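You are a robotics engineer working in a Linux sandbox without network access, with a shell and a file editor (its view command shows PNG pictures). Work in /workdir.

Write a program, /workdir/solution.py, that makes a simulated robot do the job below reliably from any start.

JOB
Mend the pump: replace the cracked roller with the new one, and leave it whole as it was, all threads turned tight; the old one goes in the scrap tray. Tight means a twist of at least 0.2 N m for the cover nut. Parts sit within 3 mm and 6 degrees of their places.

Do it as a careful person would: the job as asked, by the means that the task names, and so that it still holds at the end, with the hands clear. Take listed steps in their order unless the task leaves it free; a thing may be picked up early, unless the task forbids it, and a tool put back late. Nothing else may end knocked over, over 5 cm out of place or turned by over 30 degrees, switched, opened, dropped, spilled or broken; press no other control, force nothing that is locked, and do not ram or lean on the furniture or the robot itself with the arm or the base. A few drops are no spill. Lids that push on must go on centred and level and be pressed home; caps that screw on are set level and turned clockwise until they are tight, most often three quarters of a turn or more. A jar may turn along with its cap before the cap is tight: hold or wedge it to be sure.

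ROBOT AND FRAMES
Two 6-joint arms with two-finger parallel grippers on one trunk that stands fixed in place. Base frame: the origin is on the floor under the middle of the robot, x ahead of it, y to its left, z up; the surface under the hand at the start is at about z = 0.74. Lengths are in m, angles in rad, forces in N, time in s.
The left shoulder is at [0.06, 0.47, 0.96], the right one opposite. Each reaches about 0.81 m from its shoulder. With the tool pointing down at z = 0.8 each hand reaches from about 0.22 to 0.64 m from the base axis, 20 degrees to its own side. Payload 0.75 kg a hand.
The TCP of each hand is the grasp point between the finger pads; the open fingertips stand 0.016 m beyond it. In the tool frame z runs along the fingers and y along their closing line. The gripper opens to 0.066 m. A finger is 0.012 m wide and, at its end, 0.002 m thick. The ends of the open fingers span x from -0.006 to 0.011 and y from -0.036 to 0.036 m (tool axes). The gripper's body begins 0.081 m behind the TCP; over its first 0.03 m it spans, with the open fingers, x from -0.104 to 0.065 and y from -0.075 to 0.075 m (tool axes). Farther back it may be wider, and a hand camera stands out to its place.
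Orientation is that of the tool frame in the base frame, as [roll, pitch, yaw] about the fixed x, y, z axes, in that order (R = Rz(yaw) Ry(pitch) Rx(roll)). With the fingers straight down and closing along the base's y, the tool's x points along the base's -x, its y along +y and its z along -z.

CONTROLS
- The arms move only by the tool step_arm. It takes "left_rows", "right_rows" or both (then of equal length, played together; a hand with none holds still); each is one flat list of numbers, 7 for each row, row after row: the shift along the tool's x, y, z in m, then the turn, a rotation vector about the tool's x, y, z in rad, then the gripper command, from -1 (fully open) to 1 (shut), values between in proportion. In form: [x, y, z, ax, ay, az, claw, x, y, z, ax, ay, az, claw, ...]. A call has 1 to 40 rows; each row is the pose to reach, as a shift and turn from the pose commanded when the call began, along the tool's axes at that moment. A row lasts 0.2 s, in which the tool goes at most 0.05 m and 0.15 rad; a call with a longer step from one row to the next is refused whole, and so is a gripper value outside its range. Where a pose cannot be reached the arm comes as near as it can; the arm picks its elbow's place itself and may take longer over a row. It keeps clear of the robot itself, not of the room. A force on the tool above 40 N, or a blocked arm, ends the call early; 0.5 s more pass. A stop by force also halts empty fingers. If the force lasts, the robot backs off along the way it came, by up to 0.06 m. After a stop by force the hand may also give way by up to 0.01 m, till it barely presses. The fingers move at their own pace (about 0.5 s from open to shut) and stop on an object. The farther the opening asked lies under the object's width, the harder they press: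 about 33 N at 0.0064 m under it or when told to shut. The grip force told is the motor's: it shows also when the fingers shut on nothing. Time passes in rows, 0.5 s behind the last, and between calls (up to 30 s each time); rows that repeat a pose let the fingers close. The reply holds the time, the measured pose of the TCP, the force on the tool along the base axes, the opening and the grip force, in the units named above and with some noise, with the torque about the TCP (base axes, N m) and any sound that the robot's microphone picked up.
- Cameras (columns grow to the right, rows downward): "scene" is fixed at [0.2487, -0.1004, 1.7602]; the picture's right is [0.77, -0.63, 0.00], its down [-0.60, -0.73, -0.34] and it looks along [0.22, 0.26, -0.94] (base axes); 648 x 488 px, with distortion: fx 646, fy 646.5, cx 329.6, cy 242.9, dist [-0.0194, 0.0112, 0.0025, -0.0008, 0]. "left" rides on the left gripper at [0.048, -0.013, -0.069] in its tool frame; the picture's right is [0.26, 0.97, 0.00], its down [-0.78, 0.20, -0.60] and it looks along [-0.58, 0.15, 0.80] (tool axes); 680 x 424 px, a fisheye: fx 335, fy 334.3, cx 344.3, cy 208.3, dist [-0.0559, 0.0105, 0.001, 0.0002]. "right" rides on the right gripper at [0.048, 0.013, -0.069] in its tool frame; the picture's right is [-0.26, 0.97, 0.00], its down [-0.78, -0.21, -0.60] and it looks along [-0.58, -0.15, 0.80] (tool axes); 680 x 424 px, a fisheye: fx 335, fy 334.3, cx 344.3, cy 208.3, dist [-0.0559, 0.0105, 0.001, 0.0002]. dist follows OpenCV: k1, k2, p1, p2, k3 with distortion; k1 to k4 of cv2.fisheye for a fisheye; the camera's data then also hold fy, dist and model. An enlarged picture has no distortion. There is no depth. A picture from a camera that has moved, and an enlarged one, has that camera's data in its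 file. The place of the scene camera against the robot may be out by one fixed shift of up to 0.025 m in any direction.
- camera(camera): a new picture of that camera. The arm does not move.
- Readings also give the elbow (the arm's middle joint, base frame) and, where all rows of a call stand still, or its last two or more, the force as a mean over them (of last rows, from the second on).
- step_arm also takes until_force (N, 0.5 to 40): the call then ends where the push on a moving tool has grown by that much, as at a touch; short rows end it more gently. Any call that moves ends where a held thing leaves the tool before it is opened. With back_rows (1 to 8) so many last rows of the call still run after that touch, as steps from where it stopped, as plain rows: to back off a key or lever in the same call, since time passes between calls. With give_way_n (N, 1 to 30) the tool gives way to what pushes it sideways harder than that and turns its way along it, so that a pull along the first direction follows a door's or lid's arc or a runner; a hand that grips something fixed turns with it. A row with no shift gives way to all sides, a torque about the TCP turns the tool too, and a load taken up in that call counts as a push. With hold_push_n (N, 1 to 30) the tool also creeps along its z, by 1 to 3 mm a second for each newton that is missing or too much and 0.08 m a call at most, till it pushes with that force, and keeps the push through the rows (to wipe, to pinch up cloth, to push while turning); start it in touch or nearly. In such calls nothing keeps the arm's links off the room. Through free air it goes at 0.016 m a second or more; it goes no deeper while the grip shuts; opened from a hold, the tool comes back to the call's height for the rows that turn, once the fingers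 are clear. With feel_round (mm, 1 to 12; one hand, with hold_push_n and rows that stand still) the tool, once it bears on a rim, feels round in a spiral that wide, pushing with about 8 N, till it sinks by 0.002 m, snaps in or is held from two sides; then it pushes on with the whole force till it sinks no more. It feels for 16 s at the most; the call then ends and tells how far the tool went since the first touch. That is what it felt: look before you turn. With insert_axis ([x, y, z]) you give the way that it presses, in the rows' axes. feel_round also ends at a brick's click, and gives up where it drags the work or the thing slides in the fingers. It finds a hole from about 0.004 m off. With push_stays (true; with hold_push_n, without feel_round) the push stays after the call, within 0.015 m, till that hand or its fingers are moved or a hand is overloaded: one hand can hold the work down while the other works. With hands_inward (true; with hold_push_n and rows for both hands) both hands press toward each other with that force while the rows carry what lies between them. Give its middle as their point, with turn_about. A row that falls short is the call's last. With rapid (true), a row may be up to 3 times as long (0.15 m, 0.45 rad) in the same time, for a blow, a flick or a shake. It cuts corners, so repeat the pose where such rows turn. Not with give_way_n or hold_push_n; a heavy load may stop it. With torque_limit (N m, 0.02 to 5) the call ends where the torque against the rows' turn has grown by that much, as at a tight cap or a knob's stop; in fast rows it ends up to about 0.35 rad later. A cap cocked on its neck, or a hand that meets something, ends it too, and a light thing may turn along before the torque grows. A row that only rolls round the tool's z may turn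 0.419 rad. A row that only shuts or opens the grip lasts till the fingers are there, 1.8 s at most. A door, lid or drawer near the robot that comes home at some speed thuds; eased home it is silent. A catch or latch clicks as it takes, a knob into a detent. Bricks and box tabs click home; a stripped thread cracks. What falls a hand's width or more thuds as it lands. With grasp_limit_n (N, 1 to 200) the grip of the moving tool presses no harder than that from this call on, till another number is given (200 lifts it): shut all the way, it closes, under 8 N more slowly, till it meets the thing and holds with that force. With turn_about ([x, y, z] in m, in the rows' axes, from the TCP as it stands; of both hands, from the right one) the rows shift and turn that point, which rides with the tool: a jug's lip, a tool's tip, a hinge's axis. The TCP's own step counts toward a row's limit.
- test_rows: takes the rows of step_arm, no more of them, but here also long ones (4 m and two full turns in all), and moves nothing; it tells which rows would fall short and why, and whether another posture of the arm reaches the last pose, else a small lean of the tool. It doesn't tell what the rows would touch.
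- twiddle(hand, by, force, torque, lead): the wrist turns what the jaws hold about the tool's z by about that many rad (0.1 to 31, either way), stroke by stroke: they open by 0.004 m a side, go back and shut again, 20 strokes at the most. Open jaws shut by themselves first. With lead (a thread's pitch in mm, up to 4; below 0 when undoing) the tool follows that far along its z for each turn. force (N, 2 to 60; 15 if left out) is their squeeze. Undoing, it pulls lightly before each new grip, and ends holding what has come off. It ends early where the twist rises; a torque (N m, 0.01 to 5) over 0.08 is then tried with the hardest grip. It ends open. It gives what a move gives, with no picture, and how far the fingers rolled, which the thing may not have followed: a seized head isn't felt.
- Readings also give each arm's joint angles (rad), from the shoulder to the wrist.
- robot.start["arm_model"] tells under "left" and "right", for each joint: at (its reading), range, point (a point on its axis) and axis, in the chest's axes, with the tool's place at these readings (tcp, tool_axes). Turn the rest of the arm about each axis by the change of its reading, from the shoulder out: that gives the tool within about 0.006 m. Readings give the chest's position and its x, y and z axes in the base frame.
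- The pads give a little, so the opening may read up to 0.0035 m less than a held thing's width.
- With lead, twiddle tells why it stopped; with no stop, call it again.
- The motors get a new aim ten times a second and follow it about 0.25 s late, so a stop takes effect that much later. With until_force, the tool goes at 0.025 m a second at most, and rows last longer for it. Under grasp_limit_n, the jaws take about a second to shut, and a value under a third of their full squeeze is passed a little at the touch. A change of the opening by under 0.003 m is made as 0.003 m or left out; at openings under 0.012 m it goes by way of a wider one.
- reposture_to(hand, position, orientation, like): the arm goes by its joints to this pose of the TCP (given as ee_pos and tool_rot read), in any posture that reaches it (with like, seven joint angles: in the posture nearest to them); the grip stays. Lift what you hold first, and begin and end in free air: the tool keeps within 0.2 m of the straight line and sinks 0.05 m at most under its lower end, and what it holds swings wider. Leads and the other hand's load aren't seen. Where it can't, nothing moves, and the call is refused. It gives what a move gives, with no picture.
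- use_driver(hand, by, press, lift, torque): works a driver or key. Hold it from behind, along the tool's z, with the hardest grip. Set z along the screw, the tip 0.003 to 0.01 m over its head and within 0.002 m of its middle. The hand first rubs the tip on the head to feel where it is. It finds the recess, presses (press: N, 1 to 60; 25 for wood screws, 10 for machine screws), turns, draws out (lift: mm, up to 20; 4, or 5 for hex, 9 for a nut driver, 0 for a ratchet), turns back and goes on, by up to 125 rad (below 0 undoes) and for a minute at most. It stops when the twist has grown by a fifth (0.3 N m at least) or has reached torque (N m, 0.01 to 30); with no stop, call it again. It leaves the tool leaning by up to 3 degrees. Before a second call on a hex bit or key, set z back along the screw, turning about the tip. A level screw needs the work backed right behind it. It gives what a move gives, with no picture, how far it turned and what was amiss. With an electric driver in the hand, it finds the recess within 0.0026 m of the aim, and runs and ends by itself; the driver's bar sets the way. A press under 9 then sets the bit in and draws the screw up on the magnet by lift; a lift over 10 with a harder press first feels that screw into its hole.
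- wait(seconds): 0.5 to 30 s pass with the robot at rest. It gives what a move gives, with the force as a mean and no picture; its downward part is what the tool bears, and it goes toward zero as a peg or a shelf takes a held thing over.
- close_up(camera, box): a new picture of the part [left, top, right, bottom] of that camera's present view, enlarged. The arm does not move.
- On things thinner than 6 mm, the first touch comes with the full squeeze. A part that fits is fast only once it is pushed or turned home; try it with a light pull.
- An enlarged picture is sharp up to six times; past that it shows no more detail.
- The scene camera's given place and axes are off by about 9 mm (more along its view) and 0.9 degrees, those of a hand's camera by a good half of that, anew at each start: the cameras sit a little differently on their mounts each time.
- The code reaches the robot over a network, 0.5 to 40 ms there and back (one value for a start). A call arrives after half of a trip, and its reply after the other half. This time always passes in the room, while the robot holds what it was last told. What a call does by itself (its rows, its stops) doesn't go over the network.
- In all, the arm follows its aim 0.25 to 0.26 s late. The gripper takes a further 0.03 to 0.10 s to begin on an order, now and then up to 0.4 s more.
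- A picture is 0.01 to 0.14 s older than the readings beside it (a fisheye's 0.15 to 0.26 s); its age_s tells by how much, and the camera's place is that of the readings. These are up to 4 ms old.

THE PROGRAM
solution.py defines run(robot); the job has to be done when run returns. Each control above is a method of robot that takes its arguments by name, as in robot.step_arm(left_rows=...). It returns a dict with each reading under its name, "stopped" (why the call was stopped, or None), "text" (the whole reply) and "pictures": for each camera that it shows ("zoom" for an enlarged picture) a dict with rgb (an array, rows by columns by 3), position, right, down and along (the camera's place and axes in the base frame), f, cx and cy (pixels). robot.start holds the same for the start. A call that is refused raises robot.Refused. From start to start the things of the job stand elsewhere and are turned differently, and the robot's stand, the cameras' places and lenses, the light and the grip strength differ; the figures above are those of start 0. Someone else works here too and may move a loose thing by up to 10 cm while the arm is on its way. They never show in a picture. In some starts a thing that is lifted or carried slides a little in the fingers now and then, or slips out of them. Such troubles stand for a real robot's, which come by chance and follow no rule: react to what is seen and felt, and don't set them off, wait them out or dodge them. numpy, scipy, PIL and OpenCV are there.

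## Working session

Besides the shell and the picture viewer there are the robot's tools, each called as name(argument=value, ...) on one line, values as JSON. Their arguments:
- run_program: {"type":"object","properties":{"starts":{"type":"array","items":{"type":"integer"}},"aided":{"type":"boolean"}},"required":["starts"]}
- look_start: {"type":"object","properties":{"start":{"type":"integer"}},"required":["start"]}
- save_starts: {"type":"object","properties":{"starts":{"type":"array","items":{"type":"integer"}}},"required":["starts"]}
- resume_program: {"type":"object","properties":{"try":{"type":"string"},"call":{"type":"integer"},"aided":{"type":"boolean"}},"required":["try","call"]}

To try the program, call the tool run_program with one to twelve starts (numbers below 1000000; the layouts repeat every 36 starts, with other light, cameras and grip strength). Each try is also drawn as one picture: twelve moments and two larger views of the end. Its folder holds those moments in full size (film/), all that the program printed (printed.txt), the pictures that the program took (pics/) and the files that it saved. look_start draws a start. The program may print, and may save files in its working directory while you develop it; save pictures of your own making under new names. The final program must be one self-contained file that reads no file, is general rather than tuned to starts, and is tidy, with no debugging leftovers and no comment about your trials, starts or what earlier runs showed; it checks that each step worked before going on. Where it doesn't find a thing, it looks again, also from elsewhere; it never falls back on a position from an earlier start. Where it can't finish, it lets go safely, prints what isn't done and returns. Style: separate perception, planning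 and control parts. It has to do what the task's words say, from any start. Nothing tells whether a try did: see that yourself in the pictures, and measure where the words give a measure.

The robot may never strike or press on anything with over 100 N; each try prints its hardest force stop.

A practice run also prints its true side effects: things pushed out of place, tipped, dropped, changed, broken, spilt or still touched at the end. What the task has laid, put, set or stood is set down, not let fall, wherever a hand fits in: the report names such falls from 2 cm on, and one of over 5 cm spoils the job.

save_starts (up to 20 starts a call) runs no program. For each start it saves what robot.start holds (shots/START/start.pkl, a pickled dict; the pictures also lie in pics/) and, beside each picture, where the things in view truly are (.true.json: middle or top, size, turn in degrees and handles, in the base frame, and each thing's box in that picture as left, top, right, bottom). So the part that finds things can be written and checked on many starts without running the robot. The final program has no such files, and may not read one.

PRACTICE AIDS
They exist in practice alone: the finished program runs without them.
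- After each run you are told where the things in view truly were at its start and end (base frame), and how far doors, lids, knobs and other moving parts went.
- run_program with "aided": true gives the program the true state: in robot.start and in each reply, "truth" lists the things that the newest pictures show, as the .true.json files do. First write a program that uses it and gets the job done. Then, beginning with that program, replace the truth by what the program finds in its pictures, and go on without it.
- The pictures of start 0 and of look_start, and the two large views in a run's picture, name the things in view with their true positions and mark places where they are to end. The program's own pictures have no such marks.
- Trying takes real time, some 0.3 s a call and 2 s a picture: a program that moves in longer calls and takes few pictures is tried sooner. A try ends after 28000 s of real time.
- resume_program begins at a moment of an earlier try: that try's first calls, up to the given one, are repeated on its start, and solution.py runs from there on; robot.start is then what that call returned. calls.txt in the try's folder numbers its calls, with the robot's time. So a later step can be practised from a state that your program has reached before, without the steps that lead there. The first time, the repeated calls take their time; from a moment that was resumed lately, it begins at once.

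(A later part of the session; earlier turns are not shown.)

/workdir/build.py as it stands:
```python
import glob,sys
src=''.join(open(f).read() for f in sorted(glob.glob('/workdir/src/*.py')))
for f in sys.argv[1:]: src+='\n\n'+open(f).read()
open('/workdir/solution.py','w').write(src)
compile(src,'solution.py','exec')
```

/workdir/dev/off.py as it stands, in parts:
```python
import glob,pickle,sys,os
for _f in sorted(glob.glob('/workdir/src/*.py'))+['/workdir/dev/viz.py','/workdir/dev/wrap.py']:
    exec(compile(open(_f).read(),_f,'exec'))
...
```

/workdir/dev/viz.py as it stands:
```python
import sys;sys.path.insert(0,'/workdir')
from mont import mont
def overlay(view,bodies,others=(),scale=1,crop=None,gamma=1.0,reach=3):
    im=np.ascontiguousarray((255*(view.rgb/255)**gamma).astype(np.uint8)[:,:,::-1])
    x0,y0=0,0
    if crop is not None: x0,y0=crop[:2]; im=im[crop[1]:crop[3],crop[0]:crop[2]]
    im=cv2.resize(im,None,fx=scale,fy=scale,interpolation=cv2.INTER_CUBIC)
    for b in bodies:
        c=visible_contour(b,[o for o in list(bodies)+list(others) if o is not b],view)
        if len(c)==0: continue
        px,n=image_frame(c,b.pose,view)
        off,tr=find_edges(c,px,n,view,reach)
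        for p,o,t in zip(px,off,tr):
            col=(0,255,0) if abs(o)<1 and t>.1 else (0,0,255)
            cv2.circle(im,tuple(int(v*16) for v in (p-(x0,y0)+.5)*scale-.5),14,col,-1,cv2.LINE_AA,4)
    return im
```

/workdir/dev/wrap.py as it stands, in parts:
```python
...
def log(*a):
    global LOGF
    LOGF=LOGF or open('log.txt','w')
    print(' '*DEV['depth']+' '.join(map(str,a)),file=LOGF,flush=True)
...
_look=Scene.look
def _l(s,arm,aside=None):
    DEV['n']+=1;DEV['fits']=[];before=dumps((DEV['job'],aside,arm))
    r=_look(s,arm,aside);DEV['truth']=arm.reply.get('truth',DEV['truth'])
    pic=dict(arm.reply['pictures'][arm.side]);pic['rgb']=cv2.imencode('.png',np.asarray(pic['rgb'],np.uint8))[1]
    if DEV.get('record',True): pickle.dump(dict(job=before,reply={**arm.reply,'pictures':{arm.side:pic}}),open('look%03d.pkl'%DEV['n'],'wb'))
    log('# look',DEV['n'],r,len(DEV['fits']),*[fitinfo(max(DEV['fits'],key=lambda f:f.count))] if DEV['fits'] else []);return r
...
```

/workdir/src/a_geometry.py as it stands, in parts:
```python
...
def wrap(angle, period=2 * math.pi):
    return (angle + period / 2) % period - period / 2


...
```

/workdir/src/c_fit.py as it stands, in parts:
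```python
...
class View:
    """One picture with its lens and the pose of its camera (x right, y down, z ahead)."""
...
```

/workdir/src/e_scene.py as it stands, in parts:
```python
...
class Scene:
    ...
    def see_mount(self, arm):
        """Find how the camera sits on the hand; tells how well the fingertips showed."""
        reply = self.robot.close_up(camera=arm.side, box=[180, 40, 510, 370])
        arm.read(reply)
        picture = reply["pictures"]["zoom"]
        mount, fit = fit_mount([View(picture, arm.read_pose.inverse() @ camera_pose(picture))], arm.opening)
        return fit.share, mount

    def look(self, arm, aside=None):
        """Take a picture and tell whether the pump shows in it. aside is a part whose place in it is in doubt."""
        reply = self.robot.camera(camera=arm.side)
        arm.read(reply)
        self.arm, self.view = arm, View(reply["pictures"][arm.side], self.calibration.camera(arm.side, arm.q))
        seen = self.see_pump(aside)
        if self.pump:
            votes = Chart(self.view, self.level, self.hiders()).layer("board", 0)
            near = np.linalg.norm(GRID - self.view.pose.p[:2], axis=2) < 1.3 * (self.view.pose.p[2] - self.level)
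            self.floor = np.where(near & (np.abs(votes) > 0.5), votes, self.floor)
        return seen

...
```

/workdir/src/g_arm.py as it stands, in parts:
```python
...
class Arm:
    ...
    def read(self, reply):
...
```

```bash
cd /workdir; cat runs/023_start2/log.txt; cat runs/023_start2/calls.txt
```

```text
STEP 0 find the pump, the new roller and the scrap tray t=0.0
Traceback (most recent call last):
  File "solution.py", line 1979, in g
    try: return f()
                ~^^
  File "solution.py", line 1726, in survey
    self.left.calibrate()
    ~~~~~~~~~~~~~~~~~~~^^
  File "solution.py", line 1432, in calibrate
    fits.append(self.scene.see_mount(self.arm))
                ~~~~~~~~~~~~~~~~~~~~^^^^^^^^^^
  File "solution.py", line 1971, in _m
    r=_sm(s,arm);log('mount %.2f'%r[0]);return r
  File "solution.py", line 914, in see_mount
    arm.read(reply)
    ~~~~~~~~^^^^^^^
  File "solution.py", line 1292, in read
    self.read_pose = Pose(value("ee_pos"), Rotation.from_euler("xyz", value("tool_rot")).as_matrix())
                          ~~~~~^^^^^^^^^^
  File "solution.py", line 1289, in value
    return np.array(reply[f"{self.side}_{name}"], float)
                    ~~~~~^^^^^^^^^^^^^^^^^^^^^^^
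KeyError: 'left_ee_pos'

During handling of the above exception, another exception occurred:

Traceback (most recent call last):
  File "solution.py", line 1991, in run
    DEV['job']=job;job.run();log('END t=%.0f'%now())
                   ~~~~~~~^^
  File "solution.py", line 1855, in run
    reason = self.attempt(step)
  File "solution.py", line 1846, in attempt
    return step()
  File "solution.py", line 1980, in g
    except Exception as e: log('MISHAP',repr(e),'t=%.0f'%now());raise
                                                         ~~~^^
  File "solution.py", line 1903, in now
    def now(): return max(h.arm.reply['time_s'] for h in (DEV['job'].left,DEV['job'].right))
                      ~~~^^^^^^^^^^^^^^^^^^^^^^^^^^^^^^^^^^^^^^^^^^^^^^^^^^^^^^^^^^^^^^^^^^^
  File "solution.py", line 1903, in <genexpr>
    def now(): return max(h.arm.reply['time_s'] for h in (DEV['job'].left,DEV['job'].right))
                          ~~~~~~~~~~~^^^^^^^^^^
KeyError: 'time_s'

1 5.0 s step_arm
2 5.7 s step_arm
3 9.0 s step_arm
4 9.0 s close_up
```

```bash
cd /workdir; grep -n "camera(\|close_up(" dev/lib.py dev/x*.py | head -20; ls runs/022*; 
```

```text
dev/x1.py:9:    r=x.robot.close_up(camera='scene',box=[200,170,330,300])
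dev/x2.py:8:        u=sv.project(L.pose((0,0,-.05)));r=x.robot.close_up(camera='scene',box=[int(u[0]-120),int(u[1]-90),int(u[0]+120),int(u[1]+90)])
dev/x_base.py:18:        r=s.robot.camera(camera=arm.side) if box is None else s.robot.close_up(camera=arm.side,box=[int(b) for b in box])
dev/x_base.py:20:        pose=s.cal.camera(arm.side,arm.q) if arm.side in s.cal.mounts else arm.read_pose.inverse()@camera_pose(p)
dev/x_base.py:24:        v=View(s.robot.start['pictures'][arm.side] if arm.side in s.robot.start['pictures'] else pickle.load(open('/workdir/shots/0/start.pkl','rb'))['pictures'][arm.side],s.cal.camera(arm.side,arm.q))
calls.txt
cap.pkl
film
film.png
log.txt
pics
pin.pkl
plate.pkl
printed.txt
rec.pkl
roller.pkl
solution.py
```

```bash
cd /workdir; sed -n 14,26p dev/x_base.py; python3 - <<'E'
import re
p='src/e_scene.py';s=open(p).read()
s=s.replace('''        reply = self.robot.close_up(camera=arm.side, box=[180, 40, 510, 370])
        arm.read(reply)
        picture = reply["pictures"]["zoom"]
''','''        picture = self.robot.close_up(camera=arm.side, box=[180, 40, 510, 370])["pictures"]["zoom"]
''')
s=s.replace('''        reply = self.robot.camera(camera=arm.side)
        arm.read(reply)
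        self.arm, self.view = arm, View(reply["pictures"][arm.side], self.calibration.camera(arm.side, arm.q))
''','''        picture = self.robot.camera(camera=arm.side)["pictures"][arm.side]
        self.arm, self.view = arm, View(picture, self.calibration.camera(arm.side, arm.q))
''')
open(p,'w').write(s)
p='dev/wrap.py';s=open(p).read()
s=s.replace('''    r=_look(s,arm,aside);DEV['truth']=arm.reply.get('truth',DEV['truth'])
    pic=dict(arm.reply['pictures'][arm.side]);pic''','''    rob=s.robot;got={}
    class Tap:
        def camera(_,camera): got.update(rob.camera(camera=camera));DEV['truth']=got.get('truth',DEV['truth']);return got
    s.robot=Tap()
    try: r=_look(s,arm,aside)
    finally: s.robot=rob
    if DEV['n']==1: log(list(got))
    pic=dict(got['pictures'][arm.side]);pic''')
s=s.replace("reply={**arm.reply,'pictures'","reply={**arm.reply,'truth':DEV['truth'],'pictures'")
open(p,'w').write(s)
E
python3 build.py dev/wrap.py
```

```text
        s.L,s.R=[Arm(robot,k,s.cal) for k in('left','right')]
        s.truth=st.get('truth');s.on=set(['nut1','nut-1','cap','plate','cover'])
    def tr(s,name): return [t for t in s.truth if t['name']==name]
    def shot(s,arm,box=None,tag=''):
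        r=s.robot.camera(camera=arm.side) if box is None else s.robot.close_up(camera=arm.side,box=[int(b) for b in box])
        p=r['pictures'][arm.side if box is None else 'zoom'];s.truth=r.get('truth',s.truth)
        pose=s.cal.camera(arm.side,arm.q) if arm.side in s.cal.mounts else arm.read_pose.inverse()@camera_pose(p)
        REC.append(dict(tag=tag,pic=p,cam=(pose.p,pose.R),tool=(arm.pose.p,arm.pose.R),pump=(s.cal.pump().p,s.cal.pump().R),w=arm.opening,on=set(s.on),truth=s.truth,q=arm.q))
        return View(p,pose)
    def zoom(s,arm,pt,half,tag=''):
        v=View(s.robot.start['pictures'][arm.side] if arm.side in s.robot.start['pictures'] else pickle.load(open('/workdir/shots/0/start.pkl','rb'))['pictures'][arm.side],s.cal.camera(arm.side,arm.q))
        u=np.clip(v.project(pt),half,v.size-half)
        return s.shot(arm,[u[0]-half,u[1]-half,u[0]+half,u[1]+half],tag)
```

run_program(starts=[2,0], aided=true)

```text
start 2: the program ran to its end; ended at 620 s after 312 calls; force stops 0; side effects: none; picture: runs/024_start2/film.png
truly, at the start (base frame, m): pump drive middle [0.445, 0.219, 0.821], turned -100.0 degrees; roller middle [0.292, 0.298, 0.765], turned 85.0 degrees; roller middle [0.454, 0.195, 0.847], turned -100.0 degrees; roller plate middle [0.445, 0.219, 0.872], turned -100.0 degrees; pump cover middle [0.445, 0.219, 0.884], turned -100.0 degrees; shaft cap middle [0.445, 0.219, 0.891], turned -100.0 degrees; cover nut middle [0.459, 0.299, 0.858], turned -100.0 degrees; cover nut middle [0.432, 0.138, 0.858], turned -100.0 degrees; cracked roller middle [0.421, 0.223, 0.847], turned -100.0 degrees; scrap top [0.489, -0.024, 0.754], turned -87.0 degrees; sample label middle [0.436, -0.185, 0.815], turned -90.0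 degrees; scrap tray middle [0.489, -0.024, 0.763], turned -87.0 degrees; blue kit board middle [0.379, 0.201, 0.745], turned -87.0 degrees; label feeder middle [0.471, -0.185, 0.777], turned -90.0 degrees; brown mailer left inner wall middle [0.315, -0.281, 0.741], turned to 0.0 degrees (shut 90.0, open 0.0)
truly, at the end (base frame, m): pump drive middle [0.442, 0.219, 0.821], turned -101.0 degrees; roller middle [0.293, 0.298, 0.765], turned 85.0 degrees; roller middle [0.45, 0.195, 0.847], turned -101.0 degrees; roller middle [0.458, 0.237, 0.847], turned -101.0 degrees; roller plate middle [0.338, 0.363, 0.76], turned -111.0 degrees; pump cover middle [0.35, 0.049, 0.789], turned 12.0 degrees; shaft cap middle [0.425, 0.374, 0.758], turned 165.0 degrees; cover nut middle [0.303, 0.217, 0.758], turned 133.0 degrees; cover nut middle [0.304, 0.163, 0.758], turned -74.0 degrees; cracked roller middle [0.417, 0.223, 0.847], turned -101.0 degrees; scrap top [0.489, -0.024, 0.754], turned -87.0 degrees; brown mailer left outer wall middle [0.315, -0.35, 0.741], turned to 0.0 degrees (shut 90.0, open 0.0); brown mailer left wall top middle [0.315, -0.315, 0.741], turned to 0.0 degrees (shut 90.0, open 0.0); sample label middle [0.436, -0.185, 0.815], turned -90.0 degrees; brown mailer left inner wall middle [0.315, -0.281, 0.741], turned to 0.0 degrees (shut 90.0, open 0.0); brown mailer left front ear middle [0.218, -0.355, 0.741], turned to -0.0 degrees (shut 90.0, open 0.0)
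truly, parts that move: brown mailer left inner wall turns from 90 (shut) to 0 (open) degrees: 0 at the start, 0 to 0 on the way, 0 at the end; brown mailer left outer wall turns from 90 (shut) to 0 (open) degrees: 0 at the start, 0 to 0 on the way, 0 at the end; brown mailer left wall top turns from 90 (shut) to 0 (open) degrees: 0 at the start, 0 to 0 on the way, 0 at the end; brown mailer left front ear turns from 90 (shut) to 0 (open) degrees: -0 at the start, -0 to -0 on the way, -0 at the end; brown mailer left back ear turns from 90 (shut) to 0 (open) degrees: 0 at the start, 0 to 0 on the way, 0 at the end
Mishap: the pump does not show
Mishap: the pump does not show
Mishap: the pump does not show
Mishap: the pump does not show
Mishap: the pump does not show
Could not put the cracked roller in the scrap tray: the pump does not show. Not done: put the cracked roller in the scrap tray; fit the new roller; fit the roller plate; fit the shaft cap; fit the cover; screw on the right cover nut; screw on the left cover nut; slide the pump back to its place.

start 0: the program ran to its end; ended at 1256 s after 704 calls; force stops 0; side effects: none; picture: runs/024_start0/film.png
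truly, at the start (base frame, m): pump drive middle [0.398, 0.117, 0.821], turned -95.0 degrees; roller middle [0.555, 0.234, 0.765], turned 161.0 degrees; roller middle [0.409, 0.094, 0.847], turned -95.0 degrees; roller plate middle [0.398, 0.117, 0.872], turned -95.0 degrees; pump cover middle [0.398, 0.117, 0.884], turned -95.0 degrees; shaft cap middle [0.398, 0.117, 0.891], turned -95.0 degrees; cover nut middle [0.406, 0.198, 0.858], turned -95.0 degrees; cover nut middle [0.391, 0.035, 0.858], turned -95.0 degrees; cracked roller middle [0.373, 0.119, 0.847], turned -95.0 degrees; scrap top [0.528, -0.071, 0.754], turned -92.0 degrees; blue kit board middle [0.435, 0.162, 0.745], turned -92.0 degrees; sample label middle [0.536, -0.235, 0.815], turned -90.0 degrees; scrap tray middle [0.528, -0.071, 0.763], turned -92.0 degrees; brown mailer left inner wall middle [0.415, -0.331, 0.741], turned to 0.0 degrees (shut 90.0, open 0.0); label feeder middle [0.571, -0.235, 0.777], turned -90.0 degrees
truly, at the end (base frame, m): pump drive middle [0.396, 0.116, 0.821], turned -96.0 degrees; roller middle [0.371, 0.118, 0.847], turned -179.0 degrees; roller middle [0.406, 0.093, 0.847], turned -96.0 degrees; roller middle [0.411, 0.136, 0.847], turned -96.0 degrees; roller plate middle [0.396, 0.116, 0.872], turned -96.0 degrees; pump cover middle [0.396, 0.116, 0.884], turned -95.0 degrees; shaft cap middle [0.396, 0.116, 0.891], turned -111.0 degrees; cover nut middle [0.403, 0.198, 0.858], turned -40.0 degrees; cover nut middle [0.388, 0.035, 0.858], turned 26.0 degrees; cracked roller middle [0.521, -0.083, 0.769], turned 138.0 degrees; scrap top [0.528, -0.071, 0.754], turned -92.0 degrees; brown mailer left front ear middle [0.318, -0.405, 0.741], turned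 to -0.0 degrees (shut 90.0, open 0.0); brown mailer left wall top middle [0.415, -0.365, 0.741], turned to 0.0 degrees (shut 90.0, open 0.0); brown mailer left inner wall middle [0.415, -0.331, 0.741], turned to 0.0 degrees (shut 90.0, open 0.0); brown mailer left outer wall middle [0.415, -0.4, 0.741], turned to 0.0 degrees (shut 90.0, open 0.0); sample label middle [0.536, -0.235, 0.815], turned -90.0 degrees
truly, parts that move: brown mailer left inner wall turns from 90 (shut) to 0 (open) degrees: 0 at the start, 0 to 0 on the way, 0 at the end; brown mailer left front ear turns from 90 (shut) to 0 (open) degrees: -0 at the start, -0 to -0 on the way, -0 at the end; brown mailer left wall top turns from 90 (shut) to 0 (open) degrees: 0 at the start, 0 to 0 on the way, 0 at the end; brown mailer left outer wall turns from 90 (shut) to 0 (open) degrees: 0 at the start, 0 to 0 on the way, 0 at the end; brown mailer left back ear turns from 90 (shut) to 0 (open) degrees: 0 at the start, 0 to 0 on the way, 0 at the end; brown mailer front wall turns from 90 (shut) to 0 (open) degrees: 0 at the start, 0 to 0 on the way, 0 at the end
Mishap: the pump does not show
Mishap: the right cover nut is no longer where it was
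Mishap: the pump does not show
The pump is mended and closed, and the cracked roller is in the scrap tray.
```

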